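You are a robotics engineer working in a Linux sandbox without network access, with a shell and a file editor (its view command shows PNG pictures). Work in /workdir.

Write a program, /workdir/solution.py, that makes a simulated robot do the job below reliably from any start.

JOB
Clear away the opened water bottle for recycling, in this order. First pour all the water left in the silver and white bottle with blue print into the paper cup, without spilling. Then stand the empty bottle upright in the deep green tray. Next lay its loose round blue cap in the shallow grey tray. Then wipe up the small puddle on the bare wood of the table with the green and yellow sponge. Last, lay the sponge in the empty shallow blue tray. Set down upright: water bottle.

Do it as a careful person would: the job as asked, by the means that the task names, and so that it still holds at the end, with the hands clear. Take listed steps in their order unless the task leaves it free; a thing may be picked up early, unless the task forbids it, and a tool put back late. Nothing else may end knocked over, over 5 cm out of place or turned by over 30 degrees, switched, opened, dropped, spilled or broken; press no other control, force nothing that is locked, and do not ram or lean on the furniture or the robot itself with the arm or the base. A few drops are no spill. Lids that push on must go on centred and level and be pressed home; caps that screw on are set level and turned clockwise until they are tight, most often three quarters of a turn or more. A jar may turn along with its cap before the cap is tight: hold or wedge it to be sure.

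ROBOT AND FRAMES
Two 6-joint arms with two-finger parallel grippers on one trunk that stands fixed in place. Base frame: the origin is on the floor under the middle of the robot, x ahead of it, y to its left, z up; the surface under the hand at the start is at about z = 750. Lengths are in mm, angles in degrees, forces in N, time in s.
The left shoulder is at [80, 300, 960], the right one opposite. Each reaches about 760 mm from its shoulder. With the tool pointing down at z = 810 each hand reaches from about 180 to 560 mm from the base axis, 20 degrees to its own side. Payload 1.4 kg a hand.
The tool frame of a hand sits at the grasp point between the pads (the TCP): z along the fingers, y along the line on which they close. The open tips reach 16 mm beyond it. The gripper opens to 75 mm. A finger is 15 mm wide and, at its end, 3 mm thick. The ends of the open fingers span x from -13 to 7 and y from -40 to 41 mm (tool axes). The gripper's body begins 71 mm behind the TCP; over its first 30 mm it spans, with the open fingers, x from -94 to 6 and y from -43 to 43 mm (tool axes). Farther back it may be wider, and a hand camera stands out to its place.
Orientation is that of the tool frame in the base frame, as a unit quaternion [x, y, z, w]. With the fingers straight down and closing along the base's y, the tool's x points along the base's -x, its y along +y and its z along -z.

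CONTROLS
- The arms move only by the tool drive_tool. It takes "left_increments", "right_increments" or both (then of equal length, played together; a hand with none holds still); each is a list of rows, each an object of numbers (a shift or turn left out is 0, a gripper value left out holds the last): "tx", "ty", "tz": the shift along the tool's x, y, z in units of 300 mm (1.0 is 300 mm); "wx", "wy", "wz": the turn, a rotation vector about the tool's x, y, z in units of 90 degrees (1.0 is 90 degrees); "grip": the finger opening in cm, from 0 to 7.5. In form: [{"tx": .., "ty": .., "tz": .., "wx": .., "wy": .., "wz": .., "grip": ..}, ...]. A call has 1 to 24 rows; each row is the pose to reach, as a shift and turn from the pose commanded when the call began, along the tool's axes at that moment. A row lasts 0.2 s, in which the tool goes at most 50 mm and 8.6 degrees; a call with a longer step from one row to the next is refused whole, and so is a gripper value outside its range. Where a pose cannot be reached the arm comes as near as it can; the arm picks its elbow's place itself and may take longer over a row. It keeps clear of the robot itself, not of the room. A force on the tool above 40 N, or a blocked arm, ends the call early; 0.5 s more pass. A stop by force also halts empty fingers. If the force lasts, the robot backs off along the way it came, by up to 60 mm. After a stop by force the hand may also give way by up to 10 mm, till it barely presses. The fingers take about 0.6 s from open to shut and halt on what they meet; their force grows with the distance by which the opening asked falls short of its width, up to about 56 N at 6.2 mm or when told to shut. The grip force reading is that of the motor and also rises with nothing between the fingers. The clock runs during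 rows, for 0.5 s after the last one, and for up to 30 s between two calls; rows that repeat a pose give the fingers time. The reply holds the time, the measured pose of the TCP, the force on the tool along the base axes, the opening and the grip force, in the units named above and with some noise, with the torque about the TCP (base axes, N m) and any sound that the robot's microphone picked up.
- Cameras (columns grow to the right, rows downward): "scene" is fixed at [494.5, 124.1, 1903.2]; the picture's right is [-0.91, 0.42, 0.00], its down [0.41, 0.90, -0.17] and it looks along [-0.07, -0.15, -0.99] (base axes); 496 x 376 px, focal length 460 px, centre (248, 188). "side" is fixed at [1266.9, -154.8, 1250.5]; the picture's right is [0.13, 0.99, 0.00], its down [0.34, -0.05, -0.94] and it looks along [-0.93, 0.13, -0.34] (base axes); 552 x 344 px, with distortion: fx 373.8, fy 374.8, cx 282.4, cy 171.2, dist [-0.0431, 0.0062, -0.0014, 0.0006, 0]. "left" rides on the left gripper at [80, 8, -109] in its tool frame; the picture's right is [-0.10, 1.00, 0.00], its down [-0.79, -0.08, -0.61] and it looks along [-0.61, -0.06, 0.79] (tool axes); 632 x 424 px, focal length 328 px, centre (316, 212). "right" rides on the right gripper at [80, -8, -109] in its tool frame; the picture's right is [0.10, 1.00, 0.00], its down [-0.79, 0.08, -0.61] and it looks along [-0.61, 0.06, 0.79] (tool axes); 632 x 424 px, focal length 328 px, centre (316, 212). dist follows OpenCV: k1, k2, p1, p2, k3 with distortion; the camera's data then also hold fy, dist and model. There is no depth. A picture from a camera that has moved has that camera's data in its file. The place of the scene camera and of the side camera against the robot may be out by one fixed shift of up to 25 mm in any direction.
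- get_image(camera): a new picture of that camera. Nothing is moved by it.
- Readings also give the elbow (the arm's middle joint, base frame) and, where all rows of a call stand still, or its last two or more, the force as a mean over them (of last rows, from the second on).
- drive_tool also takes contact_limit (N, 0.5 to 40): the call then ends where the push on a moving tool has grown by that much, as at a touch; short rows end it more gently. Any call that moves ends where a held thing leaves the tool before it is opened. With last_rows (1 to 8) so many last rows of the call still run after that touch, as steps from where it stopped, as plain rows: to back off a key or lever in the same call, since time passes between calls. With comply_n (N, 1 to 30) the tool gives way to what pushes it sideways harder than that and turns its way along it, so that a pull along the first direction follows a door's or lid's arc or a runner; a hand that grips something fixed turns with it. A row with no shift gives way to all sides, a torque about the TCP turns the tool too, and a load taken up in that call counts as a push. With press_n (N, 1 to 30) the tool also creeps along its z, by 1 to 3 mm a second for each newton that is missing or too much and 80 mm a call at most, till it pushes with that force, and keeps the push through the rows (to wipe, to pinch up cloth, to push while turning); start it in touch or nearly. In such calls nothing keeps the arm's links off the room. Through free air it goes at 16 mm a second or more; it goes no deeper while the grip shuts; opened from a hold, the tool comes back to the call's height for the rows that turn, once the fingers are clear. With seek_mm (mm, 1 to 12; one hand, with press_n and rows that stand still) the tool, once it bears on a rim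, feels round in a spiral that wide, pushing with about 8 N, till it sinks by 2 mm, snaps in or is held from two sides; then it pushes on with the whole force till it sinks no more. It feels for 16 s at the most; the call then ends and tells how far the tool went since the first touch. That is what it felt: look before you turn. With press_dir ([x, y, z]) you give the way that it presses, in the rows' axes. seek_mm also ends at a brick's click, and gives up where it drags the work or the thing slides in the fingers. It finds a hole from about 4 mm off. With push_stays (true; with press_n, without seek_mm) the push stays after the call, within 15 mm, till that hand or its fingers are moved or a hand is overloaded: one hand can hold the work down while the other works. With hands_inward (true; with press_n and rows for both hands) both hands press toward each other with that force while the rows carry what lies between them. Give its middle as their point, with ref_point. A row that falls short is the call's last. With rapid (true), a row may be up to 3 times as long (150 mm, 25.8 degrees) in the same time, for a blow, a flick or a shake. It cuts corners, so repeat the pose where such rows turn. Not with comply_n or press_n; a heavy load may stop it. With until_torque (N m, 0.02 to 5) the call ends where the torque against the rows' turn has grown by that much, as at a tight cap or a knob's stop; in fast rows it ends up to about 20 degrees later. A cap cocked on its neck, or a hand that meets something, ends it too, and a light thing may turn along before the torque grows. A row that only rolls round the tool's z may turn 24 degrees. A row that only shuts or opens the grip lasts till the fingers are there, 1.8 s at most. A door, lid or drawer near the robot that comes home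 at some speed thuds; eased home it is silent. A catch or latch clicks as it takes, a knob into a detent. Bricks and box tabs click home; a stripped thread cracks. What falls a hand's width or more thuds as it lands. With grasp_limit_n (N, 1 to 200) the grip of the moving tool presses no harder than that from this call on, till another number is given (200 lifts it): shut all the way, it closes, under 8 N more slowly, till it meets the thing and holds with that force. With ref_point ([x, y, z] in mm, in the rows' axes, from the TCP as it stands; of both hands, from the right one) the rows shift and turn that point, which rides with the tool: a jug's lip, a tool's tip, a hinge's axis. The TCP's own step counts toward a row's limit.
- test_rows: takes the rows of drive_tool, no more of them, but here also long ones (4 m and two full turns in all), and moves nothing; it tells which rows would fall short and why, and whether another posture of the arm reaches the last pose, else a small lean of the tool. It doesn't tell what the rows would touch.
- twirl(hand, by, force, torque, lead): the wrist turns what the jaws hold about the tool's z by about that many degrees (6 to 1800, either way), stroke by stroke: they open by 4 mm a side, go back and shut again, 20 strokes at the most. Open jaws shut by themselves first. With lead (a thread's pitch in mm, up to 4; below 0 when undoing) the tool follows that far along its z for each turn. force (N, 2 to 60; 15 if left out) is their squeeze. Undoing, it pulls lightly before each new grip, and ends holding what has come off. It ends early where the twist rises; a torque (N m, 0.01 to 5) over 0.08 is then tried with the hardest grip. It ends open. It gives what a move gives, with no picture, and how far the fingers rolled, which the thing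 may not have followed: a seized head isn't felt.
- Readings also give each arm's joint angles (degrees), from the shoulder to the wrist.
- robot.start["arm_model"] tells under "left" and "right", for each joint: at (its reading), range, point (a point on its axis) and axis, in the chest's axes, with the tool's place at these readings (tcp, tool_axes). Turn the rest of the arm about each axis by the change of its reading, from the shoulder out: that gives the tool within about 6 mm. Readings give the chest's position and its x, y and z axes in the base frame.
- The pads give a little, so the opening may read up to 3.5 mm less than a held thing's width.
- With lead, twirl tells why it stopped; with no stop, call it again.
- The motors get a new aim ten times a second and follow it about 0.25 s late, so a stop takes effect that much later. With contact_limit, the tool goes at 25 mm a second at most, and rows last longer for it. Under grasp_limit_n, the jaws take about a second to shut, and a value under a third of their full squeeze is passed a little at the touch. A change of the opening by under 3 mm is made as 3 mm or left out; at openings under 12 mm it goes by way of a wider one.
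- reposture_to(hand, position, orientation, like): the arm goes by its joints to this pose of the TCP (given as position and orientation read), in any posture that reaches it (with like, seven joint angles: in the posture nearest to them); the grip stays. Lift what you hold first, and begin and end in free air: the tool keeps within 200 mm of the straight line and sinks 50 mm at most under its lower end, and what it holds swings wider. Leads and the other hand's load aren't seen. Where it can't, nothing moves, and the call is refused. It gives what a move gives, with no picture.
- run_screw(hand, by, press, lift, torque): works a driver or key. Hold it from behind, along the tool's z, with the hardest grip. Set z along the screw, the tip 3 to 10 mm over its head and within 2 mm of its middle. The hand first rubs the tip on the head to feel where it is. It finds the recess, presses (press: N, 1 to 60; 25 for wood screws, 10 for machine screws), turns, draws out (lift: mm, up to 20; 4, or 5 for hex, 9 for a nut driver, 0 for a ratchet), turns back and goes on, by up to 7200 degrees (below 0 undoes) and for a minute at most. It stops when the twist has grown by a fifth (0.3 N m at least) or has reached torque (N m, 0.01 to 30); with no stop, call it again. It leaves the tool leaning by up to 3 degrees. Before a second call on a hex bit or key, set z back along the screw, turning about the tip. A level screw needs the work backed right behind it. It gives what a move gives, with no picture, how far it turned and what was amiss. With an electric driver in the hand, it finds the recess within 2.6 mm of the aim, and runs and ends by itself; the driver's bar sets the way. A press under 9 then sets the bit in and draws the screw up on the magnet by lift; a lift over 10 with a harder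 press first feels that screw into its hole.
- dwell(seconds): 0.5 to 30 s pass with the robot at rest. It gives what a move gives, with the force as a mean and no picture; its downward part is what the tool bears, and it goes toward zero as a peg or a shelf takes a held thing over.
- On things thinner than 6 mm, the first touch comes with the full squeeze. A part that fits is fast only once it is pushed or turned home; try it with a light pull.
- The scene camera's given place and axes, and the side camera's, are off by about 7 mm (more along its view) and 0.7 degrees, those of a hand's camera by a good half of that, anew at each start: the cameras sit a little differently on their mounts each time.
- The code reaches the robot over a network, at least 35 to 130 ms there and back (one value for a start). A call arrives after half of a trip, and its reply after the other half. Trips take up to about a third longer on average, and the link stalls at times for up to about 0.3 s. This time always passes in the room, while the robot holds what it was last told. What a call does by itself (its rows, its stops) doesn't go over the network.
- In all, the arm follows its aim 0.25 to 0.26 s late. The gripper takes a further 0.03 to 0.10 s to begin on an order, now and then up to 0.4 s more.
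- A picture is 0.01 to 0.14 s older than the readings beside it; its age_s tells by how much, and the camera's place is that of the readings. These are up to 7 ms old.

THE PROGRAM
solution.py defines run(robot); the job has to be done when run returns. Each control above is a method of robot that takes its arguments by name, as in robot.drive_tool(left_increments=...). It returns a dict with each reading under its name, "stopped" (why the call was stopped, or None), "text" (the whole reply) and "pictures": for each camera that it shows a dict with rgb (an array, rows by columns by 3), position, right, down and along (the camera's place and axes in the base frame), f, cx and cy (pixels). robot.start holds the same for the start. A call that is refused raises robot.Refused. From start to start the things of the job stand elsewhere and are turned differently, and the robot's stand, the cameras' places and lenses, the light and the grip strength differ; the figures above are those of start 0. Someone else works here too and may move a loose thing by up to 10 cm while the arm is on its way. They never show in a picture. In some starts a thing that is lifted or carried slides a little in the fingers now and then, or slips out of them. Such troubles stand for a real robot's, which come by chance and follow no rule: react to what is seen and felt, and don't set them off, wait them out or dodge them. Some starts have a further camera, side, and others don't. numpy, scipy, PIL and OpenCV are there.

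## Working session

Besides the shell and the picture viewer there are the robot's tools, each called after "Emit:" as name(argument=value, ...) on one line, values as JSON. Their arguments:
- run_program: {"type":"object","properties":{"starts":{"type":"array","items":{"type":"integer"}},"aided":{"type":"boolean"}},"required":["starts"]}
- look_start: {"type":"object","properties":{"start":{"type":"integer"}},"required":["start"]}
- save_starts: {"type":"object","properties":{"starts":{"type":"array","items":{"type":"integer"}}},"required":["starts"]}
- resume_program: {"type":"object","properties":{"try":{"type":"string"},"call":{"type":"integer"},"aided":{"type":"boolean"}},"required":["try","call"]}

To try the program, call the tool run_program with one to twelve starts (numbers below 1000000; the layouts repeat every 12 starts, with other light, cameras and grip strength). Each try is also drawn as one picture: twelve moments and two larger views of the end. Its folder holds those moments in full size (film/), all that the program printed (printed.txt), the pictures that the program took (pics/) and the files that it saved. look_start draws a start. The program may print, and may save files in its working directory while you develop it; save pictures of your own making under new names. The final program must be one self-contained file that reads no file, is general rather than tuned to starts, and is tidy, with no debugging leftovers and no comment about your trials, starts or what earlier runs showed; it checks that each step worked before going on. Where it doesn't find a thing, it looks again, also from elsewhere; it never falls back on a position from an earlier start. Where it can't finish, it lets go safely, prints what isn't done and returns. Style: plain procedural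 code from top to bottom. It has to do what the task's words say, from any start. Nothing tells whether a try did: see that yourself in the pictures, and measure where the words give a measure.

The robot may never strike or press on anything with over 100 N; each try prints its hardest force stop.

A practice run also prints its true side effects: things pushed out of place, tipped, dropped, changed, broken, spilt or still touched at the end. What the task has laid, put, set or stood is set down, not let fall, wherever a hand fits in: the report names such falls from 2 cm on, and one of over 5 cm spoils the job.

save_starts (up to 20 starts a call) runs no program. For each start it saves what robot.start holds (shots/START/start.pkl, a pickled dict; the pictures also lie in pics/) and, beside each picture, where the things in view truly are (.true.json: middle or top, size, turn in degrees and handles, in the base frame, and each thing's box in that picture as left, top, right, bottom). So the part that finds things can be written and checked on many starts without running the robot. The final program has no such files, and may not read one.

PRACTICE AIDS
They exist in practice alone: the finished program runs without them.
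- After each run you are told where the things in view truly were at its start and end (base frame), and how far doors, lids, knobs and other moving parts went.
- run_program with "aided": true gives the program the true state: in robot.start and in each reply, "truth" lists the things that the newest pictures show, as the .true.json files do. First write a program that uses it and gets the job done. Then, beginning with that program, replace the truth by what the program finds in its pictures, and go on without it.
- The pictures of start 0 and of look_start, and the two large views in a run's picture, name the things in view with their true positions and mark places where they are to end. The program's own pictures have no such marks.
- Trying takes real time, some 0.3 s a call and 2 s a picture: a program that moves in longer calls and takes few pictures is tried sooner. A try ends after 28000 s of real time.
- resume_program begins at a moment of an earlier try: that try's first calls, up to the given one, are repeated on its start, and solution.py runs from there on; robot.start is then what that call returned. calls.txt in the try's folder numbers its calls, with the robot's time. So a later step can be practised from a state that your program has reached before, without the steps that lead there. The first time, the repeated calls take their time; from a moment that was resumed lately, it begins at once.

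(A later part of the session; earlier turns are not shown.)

View /workdir/pics/t.png

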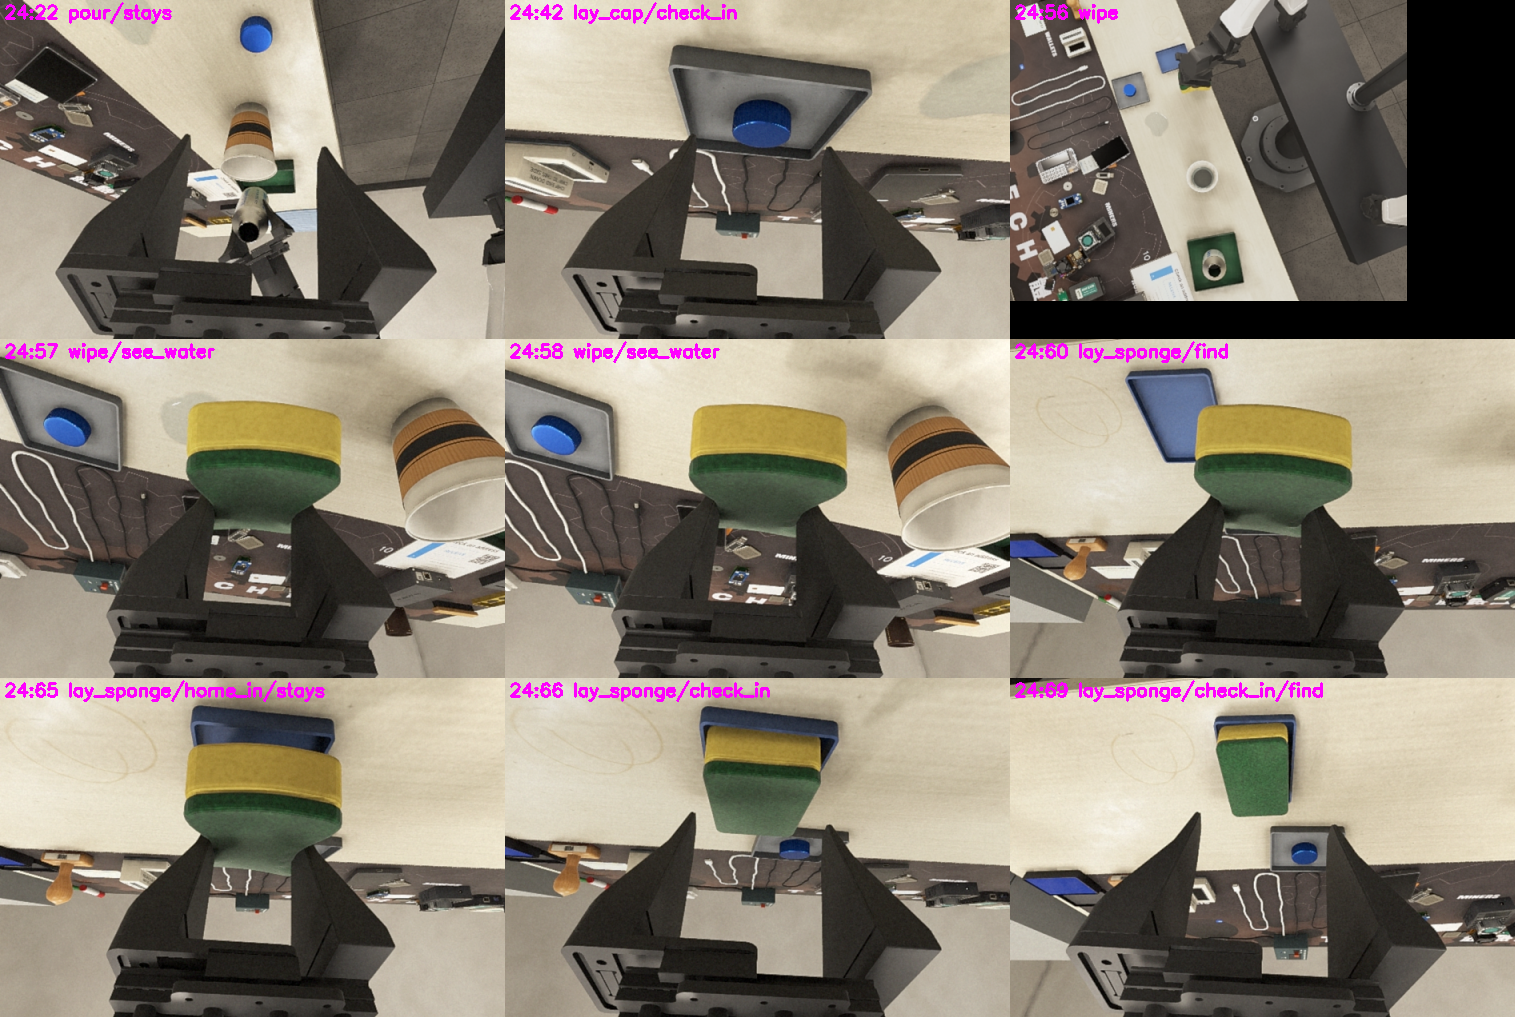

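```bash
cd /workdir && ls && cat build.sh && cat dev/p1_geometry.py
```

```text
build.sh
dev
mk.sh
mont.py
pics
py
runs
shots
solution.py
start0
#!/bin/bash
cd /workdir; cat dev/p1_geometry.py <(echo) dev/p2_vision.py <(echo) dev/p3_steps.py > solution.py; [ "$1" = final ] || cat dev/wrap.py >> solution.py; python3 -m py_compile solution.py; rm -rf __pycache__; wc -l solution.py
"""Pour a bottle out into a cup, put bottle, cap and sponge in their trays and wipe up a puddle.

Lengths are in mm and angles in degrees. A pose is (position, rotation matrix), a place on the
table is (x, y, yaw). A check that fails raises RuntimeError, and the step is then tried anew.
"""
import cv2
import numpy as np
from scipy.spatial.transform import Rotation

TABLE = 750.0
TRAY_FLOOR = 2.0
WALL = 2.0
OPEN = 75.0
UP = np.array([0.0, 0.0, 1.0])
WORK_AREA = ((250, 700), (-580, 580))
CELL = 2.0
RED, BLUE, ANY = 0, 2, 3

SIDE = {'left': 1, 'right': -1}
LINKS = np.array([264.0, 252.2, 74.0])
KINK = 13.77
WRIST = np.array([-44.0, 0.0, -166.3])
JOINT_LOW = np.array([-148, -88, KINK + 12, -88, 2, -118])
JOINT_HIGH = np.array([173, 118, 175, 88, 178, 118])
# Outline of an open finger as the hand camera sees it, from the outer edge round the tip.
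FINGER_OUTLINE = np.array([[7.5, 51.3, -31], [7.5, 43.8, -13], [7.5, 40.2, 9], [5, 38.5, 15.5],
                           [3, 37.5, 16.4], [-5, 37.5, 16.6], [-17.5, 37.5, 4], [-32, 37.5, -17]])

# Each thing as a stack of level cuts: height, half length, half width, corner radius.
CUTS = {
    'bottle': [(z, r, r, r) for z, r in ((0, 28), (5, 31.5), (50, 31.5), (95, 31.5), (143.5, 31.5),
                                         (163.5, 17.2), (180, 16.8))],
    'cup': [(z, r, r, r) for z, r in ((0, 30), (18, 32.1), (52, 36.2), (86, 40.2), (112, 44.6))],
    'cap': [(z, r, r, r) for z, r in ((0, 19.7), (14, 19.7), (16, 18))],
    'sponge': [(0, 46.8, 32, 7), (3, 47.4, 32.6, 8), (28.5, 47.4, 32.6, 8), (31.4, 46, 31.3, 7)],
    'green tray': [(0, 75, 75, 5), (28, 75, 75, 5)],
    'grey tray': [(0, 52, 52, 5), (12, 52, 52, 5)],
    'blue tray': [(0, 52, 38, 5), (10, 52, 38, 5)],
}
# Lightness, blueness and greenness of each top against the wood's: (mean, spread).
COLOUR = {
    'bottle': ((0.2, 0.1, 0), (0.22, 0.6, 0.2)),
    'label': ((0.65, 0.2, 0), (0.4, 0.9, 0.3)),
    'cup': ((0.75, 0, 0), (0.5, 0.18, 0.08)),
    'cap': ((0.5, 1.6, -0.35), (0.55, 0.6, 0.35)),
    'sponge': ((0.33, 0.2, 0.52), (0.25, 0.25, 0.27)),
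    'green tray': ((0.25, 0.22, 0.47), (0.25, 0.27, 0.27)),
    'grey tray': ((0.64, 0.18, -0.04), (0.25, 0.12, 0.08)),
    'blue tray': ((0.5, 0.8, -0.18), (0.38, 0.35, 0.2)),
}

# How each thing is taken: height of the pinch, its depth beyond the TCP, and pitches of the fingers.
GRASP = {'bottle': (100, 0, (18, 26, 34)), 'cap': (10.5, 9, (56, 70, 85)), 'sponge': (19, 9, (56, 70, 85))}
SPONGE_SQUEEZE = 44.0

# What the robot knows at the moment; filled by run().
S = {}


# ---------------------------------------------------------------- geometry

def spin(vector):
    return cv2.Rodrigues(np.radians(np.asarray(vector, float)))[0]


def turn_between(a, b):
    """The rotation vector, in the axes of a, that leads from a to b."""
    return np.degrees(Rotation.from_matrix(a.T @ b).as_rotvec())


def facing(yaw, pitch):
    """Tool axes with the fingers pointing along yaw and pitch below level, camera underneath."""
    return spin(UP * yaw) @ spin([0, 90 + pitch, 0])


def chain(outer, inner):
    return outer[0] + outer[1] @ inner[0], outer[1] @ inner[1]


def carry(frame, points):
    return frame[0] + points @ frame[1].T


def frame_at(place, yaw=0.0, height=0.0):
    return np.array([place[0], place[1], TABLE + height]), spin(UP * (place[2] + yaw))


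def backed(goal, distance):
    return goal[0] - distance * goal[1][:, 2], goal[1]


def raised(goal, height):
    return goal[0] + height * UP, goal[1]


def apart(a, b):
    return np.hypot(a[0] - b[0], a[1] - b[1])


def near(a, b, within):
    return np.linalg.norm(a[0] - b[0]) < within and np.linalg.norm(turn_between(a[1], b[1])) < within


def symmetry(name):
    """The turn after which a thing looks the same; 0 for a round one."""
    _, length, width, corner = CUTS[name][0]
    return 0 if length == corner else 90 if length == width else 180


def rim_distance(x, y, length, width, corner):
    u, v = abs(x) - length + corner, abs(y) - width + corner
    return np.hypot(np.maximum(u, 0), np.maximum(v, 0)) + np.minimum(np.maximum(u, v), 0) - corner


def shell(cuts):
    angles = np.radians(np.arange(5, 360, 10))
    c, s = np.cos(angles), np.sin(angles)
    return np.vstack([np.c_[(a - r) * np.sign(c) + r * c, (b - r) * np.sign(s) + r * s, z + 0 * c]
                      for z, a, b, r in cuts])


def grid(xs, ys, height):
    x, y = np.meshgrid(xs, ys, indexing='ij')
    return np.dstack([x, y, np.full(x.shape, TABLE + height)])


# ---------------------------------------------------------------- the arms

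def shoulder(hand):
    return S['chest'] + [60, 300 * SIDE[hand], 0]


def bearing(hand, point):
    x, y = point[:2] - shoulder(hand)[:2]
    return np.degrees(np.arctan2(y, x))


def lean(hand, point):
    """The turn from the tool axes that the motors read to those that its camera has shown."""
    return spin(spin(UP * bearing(hand, point)) @ S['tilt'][hand])


def as_true(hand, position, axes):
    wrist = position + axes @ WRIST
    axes = lean(hand, wrist) @ axes
    return wrist + S['shift'][hand] - axes @ WRIST, axes


def as_read(hand, position, axes):
    wrist = position + axes @ WRIST - S['shift'][hand]
    axes = lean(hand, wrist).T @ axes
    return wrist - axes @ WRIST, axes


def reading(hand):
    now = S['readings']
    return (np.array(now[hand + '_position']),
            Rotation.from_quat(now[hand + '_orientation']).as_matrix())


def pose(hand):
    return as_true(hand, *reading(hand))


def opening(hand):
    return S['readings'][hand + '_grip_width']


def joints(hand, goal):
    """Joint angles for a tool pose; beyond reach, the elbow reads less than straight."""
    position, axes = as_read(hand, *goal)
    side, wrist, along = SIDE[hand], position + axes @ WRIST - shoulder(hand), axes[:, 2]
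    azimuth = np.arctan2(wrist[1], wrist[0])
    out = np.array([np.cos(azimuth), np.sin(azimuth), 0])
    across = np.array([-out[1], out[0], 0])
    slope = (np.arctan2(along @ out, along[2]) + 1.2) % (2 * np.pi) - 1.2
    level = out * np.cos(slope) - UP * np.sin(slope)
    r, h = wrist @ out - 20 - LINKS[2] * np.sin(slope), wrist[2] - LINKS[2] * np.cos(slope)
    cosine = (r * r + h * h - LINKS[0] ** 2 - LINKS[1] ** 2) / (2 * LINKS[0] * LINKS[1])
    bend = np.arccos(np.clip(cosine, -1, 1)) - max(cosine - 1, 0)
    upper = np.arctan2(r, h) - np.arctan2(LINKS[1] * np.sin(bend), LINKS[0] + LINKS[1] * np.cos(bend))
    angles = [-side * azimuth, upper, bend, slope - upper - bend,
              side * np.arcsin(np.clip(along @ across, -1, 1)),
              side * np.arctan2(level @ axes[:, 1], level @ axes[:, 0])]
    return np.degrees(angles) + [0, 0, KINK, -KINK, 90, 0]


def posture(hand, angles):
    """The tool pose for these joint angles, and the joints' places from shoulder to wrist."""
    side = SIDE[hand]
    slopes = np.radians(np.cumsum(angles[1:4]) - [0, KINK, 0])
    plane = spin(UP * -side * angles[0])
    links = np.c_[LINKS * np.sin(slopes), np.zeros(3), LINKS * np.cos(slopes)]
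    bones = shoulder(hand) + np.cumsum(np.vstack([[20, 0, 0], links]), axis=0) @ plane.T
    axes = (plane @ spin([0, np.degrees(slopes[2]), 0]) @ spin([side * (90 - angles[4]), 0, 0])
            @ spin(UP * -side * angles[5]))
    return as_true(hand, bones[-1] - axes @ WRIST, axes), bones + S['shift'][hand]


def joint_room(hand, path):
    angles = np.array([joints(hand, goal) for goal in path])
    return min((angles - JOINT_LOW).min(), (JOINT_HIGH - angles).min())


def rod(radius, *corners):
    points = np.vstack([np.linspace(a, b, 5) for a, b in zip(corners, corners[1:])])
    return np.c_[points, np.full(len(points), radius)]


def hand_parts(hand, width=None):
    """The gripper and what it holds, as convex clusters of balls (x, y, z, r) in tool axes."""
    h = (opening(hand) if width is None else width) / 2
    w = max(h + 17, 35)
    parts = [rod(1.5, (6, s * (h + 27), -64), (6, s * (h + 7), -14), (4, s * (h + 1), 15),
                 (-5, s * (h + 1), 16), (-33, s * (h + 1), -18), (-92, s * (h + 1), -64))
             for s in (1, -1)]
    parts.append(rod(11, (-4, w, -73), (-84, w, -73), (-84, -w, -73), (-4, -w, -73), (-4, w, -73)))
    parts.append(rod(36, (-44, 0, -115), WRIST))
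    parts.append(rod(17, (82, 8 * SIDE[hand], -113), (20, 0, -135)))
    if S['held'][hand]:
        position, axes = S['hold'][hand]
        points = (shell(CUTS[S['held'][hand]]) - position) @ axes
        parts.append(np.c_[points, np.ones(len(points))])
    return parts


def arm_parts(hand, goal):
    bones = posture(hand, joints(hand, goal))[1]
    return [rod(45, a, b) for a, b in zip(bones, bones[1:])]


def lying():
    return {name: place for name, place in S['places'].items() if name not in S['held'].values()}


def free_room(hand, path, ignore=(), width=None):
    """For each pose, the gap between the arm with its load and the nearest thing."""
    parts = np.vstack(hand_parts(hand, width))
    balls = np.array([np.vstack([np.c_[carry(goal, parts[:, :3]), parts[:, 3]], *arm_parts(hand, goal)])
                      for goal in path])
    height = balls[..., 2] - TABLE
    gaps = np.full(height.shape, 999.0) if 'table' in ignore else height
    for name, place in lying().items():
        if name not in ignore:
            origin, axes = frame_at(place)
            local, cuts = (balls[..., :3] - origin) @ axes, np.array(CUTS[name])
            size = [np.interp(height, cuts[:, 0], cuts[:, k]) for k in (1, 2, 3)]
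            beside, above = rim_distance(local[..., 0], local[..., 1], *size), height - cuts[-1, 0]
            gap = np.hypot(np.maximum(beside, 0), np.maximum(above, 0))
            gaps = np.minimum(gaps, gap + np.minimum(np.maximum(beside, above), 0))
    return (gaps - balls[..., 3]).min(axis=1)


def choose(hand, options, ignore, what, width=None):
    """Of options (choice, cost, poses), the choice that leaves most room to things and joints."""
    best, best_score = None, -np.inf
    for choice, cost, path in options:
        slack = joint_room(hand, path)
        if slack > 0:
            gap = free_room(hand, path, ignore, width).min()
            score = min(gap, 20) + 0.3 * min(gap, 45) + min(slack, 12) - cost
            if gap > 2 and score > best_score:
                best, best_score = choice, score
    if best is None:
        raise RuntimeError('no room or reach to ' + what)
    return best


# ---------------------------------------------------------------- moving

def line(start, goal, step=30.0, swing=6.0):
    shift, turn = goal[0] - start[0], turn_between(start[1], goal[1])
    count = int(max(np.linalg.norm(shift) / step, np.linalg.norm(turn) / swing)) + 1
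    return [(start[0] + shift * k, start[1] @ spin(turn * k)) for k in np.linspace(0, 1, count + 1)[1:]]


def arc(hand, start, goal, step, swing):
    """Poses from start to goal with all joints turning evenly, eased at both ends."""
    first, last = joints(hand, start), joints(hand, goal)
    shares = np.linspace(0, 1, 25)
    fine = [posture(hand, first + (last - first) * k)[0] for k in shares]
    rows = np.cumsum([0] + [max(np.linalg.norm(b[0] - a[0]) / step,
                                np.linalg.norm(turn_between(a[1], b[1])) / swing) + 1e-6
                            for a, b in zip(fine, fine[1:])])
    t = np.linspace(0, 1, int(1.3 * rows[-1]) + 2)[1:]
    eased = 0.45 * t + 0.55 * t * t * (3 - 2 * t)
    return [posture(hand, first + (last - first) * k)[0] for k in np.interp(eased * rows[-1], rows, shares)]


def send(hand, rows, **options):
    S['readings'] = reply = S['robot'].drive_tool(**{hand + '_increments': rows}, **options)
    return reply['stopped']


def drive(hand, path, **options):
    """Play poses, counted from where the tool is, which takes up the joints' lag."""
    path = [reading(hand)] + [as_read(hand, *goal) for goal in path]
    for first in range(0, len(path) - 1, 24):
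        origin, axes = path[first]
        rows = [dict(zip(('tx', 'ty', 'tz', 'wx', 'wy', 'wz'),
                         np.r_[(p - origin) @ axes / 300, turn_between(axes, r) / 90].tolist()))
                for p, r in path[first + 1:first + 25]]
        stopped = send(hand, rows, **options)
        check_hold(hand, stopped)
        if stopped and 'contact_limit' in options:
            return
        if stopped:
            raise RuntimeError(f'the {hand} arm was stopped: {stopped}')


def slide(hand, goal, step=12.0, **options):
    drive(hand, line(pose(hand), goal, step, step / 3), **options)


def settle(hand, goal, within=1.5):
    for _ in range(4):
        if near(pose(hand), goal, within):
            return
        slide(hand, goal)


def travel(hand, goal):
    """Go to a pose by the lowest way that keeps clear of everything."""
    start = pose(hand)
    step, swing = {None: (42, 7.5), 'bottle': (20, 4)}.get(S['held'][hand], (30, 6))
    ends = free_room(hand, [start, goal])
    best, best_spare = None, -12.0
    for rise, pull in ((None, 0), (0, 0), (40, 0), (40, 0.5), (90, 0), (90, 0.5), (150, 0), (150, 0.5), (220, 0.4)):
        stops = [start, goal]
        if rise is not None:
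            top = max(start[0][2], goal[0][2]) + rise
            stops[1:1] = [(p + (top - p[2]) * (UP - pull * spin(UP * bearing(hand, p))[:, 0]), r)
                          for p, r in (start, goal) if top - p[2] > 5]
        if joint_room(hand, stops[1:]) < -2:
            continue
        path = [way for a, b in zip(stops, stops[1:]) for way in arc(hand, a, b, step, swing)]
        points = np.array([p for p, _ in path])
        wanted = np.min([gap + 0.25 * np.linalg.norm(points - end[0], axis=1)
                         for gap, end in zip(ends, (start, goal))], axis=0)
        spare = (free_room(hand, path) - np.minimum(wanted, 35)).min()
        if spare > best_spare:
            best, best_spare = path, spare
        if spare > -3:
            break
    if best is None:
        raise RuntimeError(f'no clear way for the {hand} hand')
    drive(hand, best)


def grip(hand, width, force=200):
    send(hand, [{'grip': width / 10}] * 2, grasp_limit_n=force)


def let_go(hand, width=OPEN):
    name, S['held'][hand] = S['held'][hand], None
    if name:
        (position, axes), (offset, turn) = pose(hand), S['hold'][hand]
        own = axes @ turn.T
        yaw = np.degrees(np.arctan2(own[1, 0], own[0, 0])) if symmetry(name) else 0.0
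        S['places'][name] = np.r_[(position - own @ offset)[:2], yaw]
    grip(hand, width)


def check_hold(hand, stopped):
    name = S['held'][hand]
    gone = 'left the' in (stopped or '') or 'slip' in (stopped or '')
    if name and (gone or opening(hand) < S['grip width'][hand] - 12):
        let_go(hand)
        raise RuntimeError(f'the {name} slipped out of the fingers')


def park(hand):
    """Swing a hand out to its side, keeping a bottle upright."""
    out = shoulder(hand), spin(UP * 60 * SIDE[hand])
    goal = chain(out, (np.array([220, 0, 60]), facing(0, 75)))
    if S['held'][hand] == 'bottle':
        goal = chain(out, chain((np.array([430, 0, 0]), np.eye(3)), S['hold'][hand]))
    if not near(pose(hand), goal, 30):
        travel(hand, goal)
```

```bash
cd /workdir && cat dev/p2_vision.py
```

```text
# ---------------------------------------------------------------- seeing

def project(view, points):
    local = (points - view['at']) @ view['axes']
    return local[..., :2] / np.maximum(local[..., 2:], 1) * view['f'] + view['centre']


def sample(image, pixels):
    flat = pixels.reshape(-1, pixels.shape[-2], 2).astype(np.float32)
    values = cv2.remap(image, flat[..., 0], flat[..., 1], cv2.INTER_LINEAR)
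    return values.reshape(pixels.shape[:-1] + image.shape[2:])


def in_sight(view, points):
    return sample(view['clear'], project(view, points)) > 0.99


def without(view, points, radius):
    """The view with the convex hull of these balls blotted out."""
    depth = (points - view['at']) @ view['axes'][:, 2]
    ahead = depth > radius + 12
    if not ahead.any():
        return view
    size = (radius * view['f'] / np.maximum(depth, 1) + 2)[ahead, None, None]
    ring = project(view, points[ahead])[:, None] + size * shell([(0, 1, 1, 1)])[::3, :2]
    clear = view['clear'].copy()
    cv2.fillConvexPoly(clear, cv2.convexHull(np.clip(ring, -9000, 9000).reshape(-1, 2).astype(np.int32)), 0)
    return {**view, 'clear': clear}


def camera_axes(picture):
    return Rotation.from_matrix(np.array([picture[k] for k in ('right', 'down', 'along')]).T).as_matrix()


def snap(camera):
    """A new picture with the readings that go with it."""
    return camera, S['robot'].get_image(camera=camera)['pictures'][camera], S['readings']


def grain_of(gx, gy, faint):
    """The direction of edges as a doubled angle, of nearly unit length unless they are faint."""
    power = (gx * gx + gy * gy).sum(axis=2) + faint
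    return np.dstack([(gx * gx - gy * gy).sum(axis=2) / power, 2 * (gx * gy).sum(axis=2) / power])


def make_view(shot):
    """A picture with its camera's pose, the robot blotted out and the wood's colour as unit."""
    camera, picture, readings = shot
    latest, S['readings'] = S['readings'], readings
    if camera == 'scene':
        at, axes, pivot = picture['position'], camera_axes(picture), picture['position']
    else:
        (at, axes), pivot = chain(pose(camera), S['mount'][camera]), carry(pose(camera), WRIST)
    view = {'camera': camera, 'at': at, 'axes': axes, 'pivot': pivot, 'f': picture['f'],
            'centre': np.array([picture['cx'], picture['cy']]) - 0.5,
            'clear': np.pad(np.ones(np.array(picture['rgb'].shape[:2]) - 4, np.float32), 2)}
    for hand in SIDE:
        margin = 1.5 if hand == camera else 14
        for part in hand_parts(hand):
            view = without(view, carry(pose(hand), part[:, :3]), part[:, 3] + margin)
        for part in arm_parts(hand, pose(hand)) if hand != camera else []:
            view = without(view, part[:, :3], part[:, 3] + margin)
    S['readings'] = latest

    rgb = cv2.GaussianBlur(picture['rgb'].astype(np.float32), (0, 0), 0.7)
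    table = grid(np.arange(340, 590, 5), np.arange(-550, 550, 5), 0)
    seen = sample(rgb, project(view, table))[in_sight(view, table)]
    if len(seen) > 300:
        level = seen.min(axis=1)
        S['wood'][camera] = np.median(seen[level >= 0.8 * np.percentile(level, 85)], axis=0)
    view['image'] = image = (rgb / S['wood'].get(camera, 200)).astype(np.float32)
    view['down'], view['across'] = gy, gx = np.gradient(image - 0.7 * cv2.GaussianBlur(image, (0, 0), 3), axis=(0, 1))
    view['grain'] = cv2.GaussianBlur(grain_of(gx, gy, 0.0006), (0, 0), 0.8)
    return view


def find_mount(hand, shots):
    """Where the camera sits on the hand: the shift that lays the fingers' outline on theirs."""
    _, picture, readings = shots[-1]
    position = np.array(readings[hand + '_position'])
    tool = Rotation.from_quat(readings[hand + '_orientation']).as_matrix()
    view = {'at': (picture['position'] - position) @ tool, 'axes': tool.T @ camera_axes(picture),
            'f': picture['f'], 'centre': np.array([picture['cx'], picture['cy']]) - 0.5}
    corners = np.array([FINGER_OUTLINE, FINGER_OUTLINE[::-1] * [1, -1, 1]])
    points = np.linspace(corners[:, :-1], corners[:, 1:], 6)[1:-1]
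    edge = np.diff(project(view, corners), axis=1)
    normals = np.broadcast_to(edge[..., ::-1] * [-1, 1] / np.linalg.norm(edge, axis=2, keepdims=True),
                              points.shape[:-1] + (2,)).reshape(-1, 2)
    grey = np.sqrt(np.mean([shot[1]['rgb'].mean(axis=2) for shot in shots], axis=0)).astype(np.float32)
    for step, count, blur in ((1.2, 14, 2.5), (0.3, 8, 1.0)):
        slope = np.dstack(np.gradient(cv2.GaussianBlur(grey, (0, 0), blur))[::-1])
        shifts = step * np.mgrid[(slice(-count, count + 1),) * 3].reshape(3, -1).T
        outward = (sample(slope, project(view, points.reshape(-1, 3) - shifts[:, None])) * normals).sum(axis=2)
        view['at'] = view['at'] + shifts[np.tanh(outward * blur).sum(axis=1).argmax()]
    S['mount'][hand] = view['at'], view['axes']


def likeness(pixels, name):
    light = pixels.mean(axis=-1) + 0.01
    tints = np.stack([light, (pixels[..., 2] - pixels[..., 0]) / light,
                      1.5 * (pixels[..., 1] + 0.01 - light) / light], axis=-1)
    mean, spread = COLOUR[name]
    return 1 / (1 + (((tints - mean) / spread) ** 4).sum(axis=-1))


def candidates(view, name, area):
    """The likeliest places of a thing, from its cuts matched on the picture laid flat at their heights."""
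    cuts = CUTS[name]
    half = int((max(np.hypot(a - r, b - r) + r for _, a, b, r in cuts) + 12) / CELL)
    xs, ys = [np.arange(low - half * CELL, high + half * CELL, CELL) for low, high in area]
    layers = []
    for height, *_ in cuts:
        plane = grid(xs, ys, height)
        flat = sample(view['image'], project(view, plane))
        gx, gy = np.gradient(cv2.GaussianBlur(flat, (0, 0), 1.0), axis=(0, 1))
        layer = np.dstack([grain_of(gx, gy, 0.001), likeness(flat, 'label' if name == 'bottle' and height < 150 else name)])
        clear = cv2.erode(in_sight(view, plane).astype(np.float32), np.ones((3, 3)))
        layers.append((layer * clear[..., None]).astype(np.float32))
    x, y = np.mgrid[-half:half + 1, -half:half + 1] * CELL
    yaws, scores = np.arange(0, symmetry(name) or 1, 10.0), []
    for yaw in np.radians(yaws):
        score = 0
        for layer, cut in zip(layers, cuts):
            d = rim_distance(np.cos(yaw) * x + np.sin(yaw) * y, np.cos(yaw) * y - np.sin(yaw) * x, *cut[1:])
            nx, ny = np.gradient(d / CELL)
            band, inner, outer = [k / k.sum() for k in (np.exp(-(d / 2.5) ** 2), d < -2, abs(d - 7) < 4)]
            top = cut is cuts[-1]
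            band *= 0.4 * top + 0.6 / len(cuts)
            tint = {'bottle': inner * (0.25 if top else 0.07),
                    'cup': inner * 0.4 * top}.get(name, (0.5 * inner - 0.3 * outer) * top)
            kernel = np.dstack([band * (nx * nx - ny * ny), band * 2 * nx * ny, tint])
            score = score + cv2.matchTemplate(layer, kernel.astype(np.float32), cv2.TM_CCORR)
        scores.append(score)
    turn, score, found = np.argmax(scores, axis=0), np.max(scores, axis=0), []
    for _ in range(4):
        i, j = np.unravel_index(score.argmax(), score.shape)
        found.append(np.array([xs[i + half], ys[j + half], yaws[turn[i, j]]]))
        score[max(i - 12, 0):i + 13, max(j - 12, 0):j + 13] = -1
    return found


def distance_to(view, name, place):
    return np.linalg.norm(frame_at(place, 0, CUTS[name][-1][0])[0] - view['at'])


def edges_of(name, above):
    """A thing's edges: cuts they go round, heights they span, colour that brightens outward, rim width."""
    cuts = CUTS[name]
    top, length, width, corner = cuts[-1]
    if name == 'bottle':
        collar, neck = cuts[-3][0], cuts[-2][0]
        edges = [(cuts[-2:], (neck + 1, top - above), ANY, 0), (cuts[:-1], (0, collar - 1), ANY, 0),
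                 (cuts[-3:-1], (collar + (not above), neck - 1), ANY, 0)]
        return edges + [([(top, 15.6, 15.6, 15.6)], (0, top), RED, 0)] * int(above)
    if name == 'cup':
        return [(cuts[-1:], (0, top), ANY, 0), (cuts, (0, top - 1), ANY, 0)]
    if 'tray' in name:
        return [([(top, length - WALL, width - WALL, corner - WALL)], (0, top), RED, WALL), (cuts, (0, 1), RED, 0)]
    return [(cuts, (0, top), BLUE if name == 'sponge' else RED, 0)]


def outline(view, name, frame):
    """Edge points in sight as rows (x, y, z, normal in the picture, colour, rim in pixels), and their share."""
    rows, above = [np.zeros((0, 7))], ((view['at'] - frame[0]) @ frame[1])[2] > CUTS[name][-1][0] + 15
    for cuts, (low, high), colour, rim in edges_of(name, above):
        points = shell(cuts)
        points = points[(carry(frame, points) - view['at']) @ view['axes'][:, 2] > 25]
        if len(points) < 20:
            continue
        pixels = project(view, carry(frame, points))
        hull = cv2.convexHull(pixels.astype(np.float32), returnPoints=False)[:, 0]
        hull = np.r_[hull, hull[0]]
        sides = np.diff(pixels[hull], axis=0)
        run = np.r_[0, np.cumsum(np.linalg.norm(sides, axis=1) + 1e-6)]
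        marks = np.linspace(0, run[-1], int(np.clip(run[-1] / 3, 40, 120)), endpoint=False)
        normals = (sides[:, ::-1] * [1, -1] / np.diff(run)[:, None])[np.searchsorted(run, marks, 'right') - 1]
        points = np.stack([np.interp(marks, run, points[hull, k]) for k in range(3)], axis=1)
        beyond = project(view, carry(frame, points * [1 + rim / cuts[0][1], 1 + rim / cuts[0][2], 1]))
        widths = ((beyond - project(view, carry(frame, points))) * normals).sum(axis=1)
        real = (points[:, 2] > low - 0.1) & (points[:, 2] < high + 0.1)
        rows.append(np.c_[points, normals, np.full(len(marks), colour), widths][real])
    rows = np.vstack(rows)
    seen = in_sight(view, carry(frame, rows[:, :3])) if len(rows) else np.zeros(0, bool)
    return rows[seen], seen.sum() / max(len(seen), 1)


def slopes(view, frame, rows, offsets):
    """The picture's slope across and along an outline, at these pixel offsets from it."""
    normals = rows[:, None, 3:5]
    pixels = project(view, carry(frame, rows[:, :3]))[:, None] + offsets[..., None] * normals
    gx, gy = sample(view['across'], pixels), sample(view['down'], pixels)
    return gx * normals[..., :1] + gy * normals[..., 1:], gy * normals[..., :1] - gx * normals[..., 1:]


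def match(view, frame, rows, reach):
    """For each edge point, the best edge within reach: (points, normals, where it lies, trust, span)."""
    points = carry(frame, rows[:, :3])
    span = max(reach * view['f'] / np.linalg.norm(points.mean(axis=0) - view['at']), reach / 2 + 1)
    offsets = np.linspace(-span, span, 41)
    gains = []
    for colours, extra in ((rows[:, 5], 0), (np.full(len(rows), ANY), rows[:, 6:])):
        across, along = slopes(view, frame, rows, offsets + extra)
        plain = (np.linalg.norm(across, axis=2) - np.linalg.norm(along, axis=2)) / 1.7
        gain = np.dstack([across - abs(along), plain])[np.arange(len(rows)), :, colours.astype(int)]
        gains.append(np.sqrt(np.maximum(gain, 0)))
    gain = gains[0] + gains[1] * (rows[:, 6:] > 0)
    pick = np.argmax(gain * np.exp(-0.6 * (offsets / span) ** 2), axis=1)
    trust = np.minimum(gain[np.arange(len(pick)), pick] / 0.15, 1) ** 2 * min(0.5, 40 / len(pick))
    return rows[:, :3], rows[:, 3:5], (project(view, points) * rows[:, 3:5]).sum(axis=1) + offsets[pick], trust, span


def solve(x, spread, state, matches, loose=()):
    """A step towards the x for which state(x), a view and the things' frames, meets the matches."""
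    def misfit(x):
        view, frames = state(x)
        return np.concatenate([(project(view, carry(frame, points)) * normals).sum(axis=1) - target
                               for frame, (points, normals, target, *_) in zip(frames, matches)])

    gap = misfit(x)
    effect = np.stack([(misfit(x + step) - gap) * 100 for step in np.eye(len(x)) / 100], axis=1)
    trust = np.concatenate([m[3] for m in matches])
    span = np.concatenate([np.full(len(m[3]), m[4]) for m in matches])
    step, belief = np.zeros(len(x)), np.array(spread) ** -2.0
    for soft in (20, 1.2, 0.7, 0.4, 0.3, 0.3):
        weight = trust / (1 + ((gap + effect @ step) / (soft * span)) ** 2) ** 2
        for i in loose:
            belief[i:i + 2] = spread[i] ** -2.0 / (1 + (np.hypot(*(x + step)[i:i + 2]) / (60 * soft)) ** 2) ** 2
        step = -np.linalg.solve(effect.T @ (effect * weight[:, None]) + np.diag(belief),
                                effect.T @ (weight * gap) + belief * x)
    return x + step


def nudged(view, x):
    """The view after a shift of its hand, and a turn about the wrist."""
    turn = spin(x[3:6])
    return {**view, 'at': view['pivot'] + turn @ (view['at'] - view['pivot']) + x[:3], 'axes': turn @ view['axes']}


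def refine(view, name, place, rise, reaches):
    """Fit a thing's place, with the camera's height and tilt, to the edges round it."""
    def state(x):
        return nudged(view, np.r_[0, 0, x[:3], 0]), [frame_at(place + x[3:])]

    doubt = S['doubt'][view['camera']]
    x, spread = np.r_[rise, np.zeros(5)], [7 * doubt, doubt, doubt, 20, 20, 20 if symmetry(name) else 0.001]
    for reach in (*reaches, 1.2, 1.2):
        now, (frame,) = state(x)
        rows, share = outline(now, name, frame)
        if len(rows) < 12:
            return []
        pairs = match(now, frame, rows, reach)
        x = solve(x, spread, state, [pairs])
    now, (frame,) = state(x)
    quality = evidence(now, name, frame, rows) - 0.01 * ((x[:3] / spread[:3]) ** 2).sum()
    return [{'view': now, 'place': place + x[3:], 'match': pairs, 'quality': quality, 'share': share,
             'score': quality * share ** 0.25}]


def fits_near(view, name, place):
    """Fits of a thing from a place, and from the likeliest shifts that an arm's play can explain."""
    fits = refine(view, name, place, 0, (7, 4, 2))
    rows = outline(view, name, frame_at(place))[0][::2]
    if view['camera'] == 'scene' or len(rows) < 8:
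        return fits
    steps = np.mgrid[-11:12, -11:12, -8:9].reshape(3, -1).T
    shifts = steps * max(distance_to(view, name, place) / 130, 1.3)
    grain = sample(view['grain'], project(view, carry(frame_at(place), rows[:, :3]) + shifts[:, None]))
    nx, ny = rows[:, 3:5].T
    score = (grain @ np.diag([1, 2]) * np.c_[nx * nx - ny * ny, nx * ny]).sum(axis=(1, 2))
    for _ in range(3):
        best = score.argmax()
        fits += refine(view, name, place + shifts[best] * [1, 1, 0], -shifts[best, 2], (2,))
        score[abs(steps - steps[best]).max(axis=1) < 4] = -np.inf
    return fits


def evidence(view, name, frame, rows):
    """How well edges and colour bear a thing out, from 0 to 1."""
    support = []
    for extra in (0, rows[:, 6:]):
        across, along = [(g ** 2).mean(axis=(1, 2)) for g in slopes(view, frame, rows, np.r_[-0.5, 0.5] + extra)]
        support.append(np.mean((across - 2 * along) / (across + 2 * along + 1e-4)))
    height, length, width, _ = CUTS[name][-1]
    top = carry(frame, np.vstack([shell([(height, length * k, width * k, width * k * (length == width))])
                                  for k in (0.3, 0.55, 0.75)]))
    seen = in_sight(view, top) & (view['at'][2] > TABLE + height + 30)
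    colour = likeness(sample(view['image'], project(view, top))[seen], name).mean() if seen.sum() > 8 else 0.6
    return np.mean(support) * min(colour / 0.6, 1) * (1.25 if name == 'bottle' else 1)


def spot(view, name, area):
    """The best fit of a thing in a view, or None. It is sought in the area if it isn't where it was."""
    fits = fits_near(view, name, S['places'][name]) if name in S['places'] else []
    if area and not any(fit['score'] > 0.58 for fit in fits):
        fits += [fit for start in candidates(view, name, area) for fit in fits_near(view, name, start)
                 if fit['quality'] > 0.5 and fit['share'] > 0.35]
    return max((fit for fit in fits if fit['quality'] > 0.42 and fit['share'] > 0.18),
               key=lambda fit: fit['score'], default=None)


def study(view, wanted=(), everywhere=False):
    """Bring the places of the things in a view, and its hand's error, up to date; returns their names."""
    camera, known = view['camera'], lying()
    names = [name for name in CUTS if name not in S['held'].values() and (name in known or name in wanted)]
    names.sort(key=lambda n: distance_to(view, n, known[n]) if n in known else 5000 * (n == 'bottle'))
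    fits, rest = {}, view
    for name in names:
        area, fit, place = WORK_AREA, None, known.get(name)
        if name in known and not (everywhere and name in wanted):
            steep = apart(place, view['at']) < 2 * (view['at'][2] - TABLE - CUTS[name][-1][0] / 2)
            area = [(v - 140, v + 140) for v in place[:2]] if steep else None
        if name in wanted or area and outline(rest, name, frame_at(place))[1] > 0.55:
            fit = spot(rest, name, area)
        if fit:
            fits[name], place = fit, fit['place']
        if place is not None:
            seen_by = {**(fit['view'] if fit else view), 'clear': rest['clear']}
            rest = {**rest, 'clear': without(seen_by, carry(frame_at(place), shell(CUTS[name])), 1)['clear']}
    if not fits:
        return []

    def state(x):
        return nudged(view, x), [frame_at(place) for place in anchors + x[6:].reshape(-1, 3)]

    found = np.array([fit['place'] for fit in fits.values()])
    anchors = np.array([np.r_[known.get(name, place)[:2], place[2]] for name, place in zip(fits, found)])
    doubt = S['doubt'][camera]
    spread = np.concatenate([doubt * np.r_[7, 7, 7, 1, 1, 0.7]]
                            + [[5, 5, 20] if name in known and camera != 'scene' else [999, 999, 20] for name in fits])
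    x = np.r_[np.zeros(6), (found - anchors).ravel()]
    for _ in range(3):
        x = solve(x, spread, state, [fit['match'] for fit in fits.values()], range(6, len(x), 3))
    view.update(nudged(view, x))
    if camera != 'scene':
        S['shift'][camera] = S['shift'][camera] + x[:3]
        S['tilt'][camera] = S['tilt'][camera] + x[3:6] @ spin(UP * bearing(camera, view['pivot']))
        S['doubt'][camera] = 1.0
    for name, place in zip(fits, anchors + x[6:].reshape(-1, 3)):
        if name in known and symmetry(name):
            place[2] -= symmetry(name) * round((place[2] - known[name][2]) / symmetry(name))
        if camera == 'scene' or name in wanted or apart(place, known[name]) > 20:
            S['places'][name] = place * [1, 1, symmetry(name) > 0]
    return list(fits)


def look(camera, *wanted, everywhere=False):
    return study(make_view(snap(camera)), wanted, everywhere)


def wet_edges(view, area):
    """Cells of the table, the slope of sharp faint edges on them, and which of them are bare wood."""
    for name, place in lying().items():
        view = without(view, carry(frame_at(place), shell(CUTS[name])), 5)
    cells = grid(*[np.arange(low, high, CELL) for low, high in area], 0)
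    flat = sample(view['image'], project(view, cells))
    bare = cv2.erode((in_sight(view, cells) & (flat.min(axis=2) > 0.55)).astype(np.float32), np.ones((5, 5)))
    red = np.log(np.clip(flat[..., 0], 0.1, 1.08))
    sharp, soft = [cv2.GaussianBlur(red * bare, (0, 0), blur) / (cv2.GaussianBlur(bare, (0, 0), blur) + 1e-4)
                   for blur in (0.9, 3.5)]
    bare = cv2.erode(bare, np.ones((3, 3)))
    return cells[..., :2], (np.dstack(np.gradient(sharp - soft)) * bare[..., None]).astype(np.float32), bare > 0


def wet_points(view, centre):
    """Points on the rim of any water round the centre, and the share of that ground in sight."""
    cells, slope, bare = wet_edges(view, [(v - 70, v + 70) for v in centre])
    away = np.linalg.norm(cells - centre, axis=2)
    rim = (np.linalg.norm(slope, axis=2) > 0.012) & (away < 52)
    _, labels, stats, _ = cv2.connectedComponentsWithStats(rim.astype(np.uint8))
    return cells[rim & (stats[labels, cv2.CC_STAT_AREA] >= 12)], bare[away < 38].mean()


def spot_puddle(view):
    """The rim of the patch of bare wood that is darker than all round it, or None."""
    cells, slope, _ = wet_edges(view, WORK_AREA)
    slope = slope / np.maximum(np.linalg.norm(slope, axis=2, keepdims=True), 0.015)
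    x, y = np.mgrid[-22:23, -22:23] * CELL
    radius = np.hypot(x, y) + 1e-6
    ring = np.dstack([x, y]) / radius[..., None] ** 2 * (abs(radius - 30) < 13)[..., None] * CELL / (2 * np.pi)
    score = cv2.matchTemplate(np.maximum(np.linalg.norm(slope, axis=2, keepdims=True) - 0.5, 0) * 2 * slope,
                              ring.astype(np.float32), cv2.TM_CCORR)
    score = cv2.GaussianBlur(score, (0, 0), 2)
    i, j = np.unravel_index(score.argmax(), score.shape)
    S['dbg puddle'] = score, cells[22:-22, 22:-22]
    points, _ = wet_points(view, cells[i + 22, j + 22])
    return points if score[i, j] > 0.6 and len(points) > 40 else None
```

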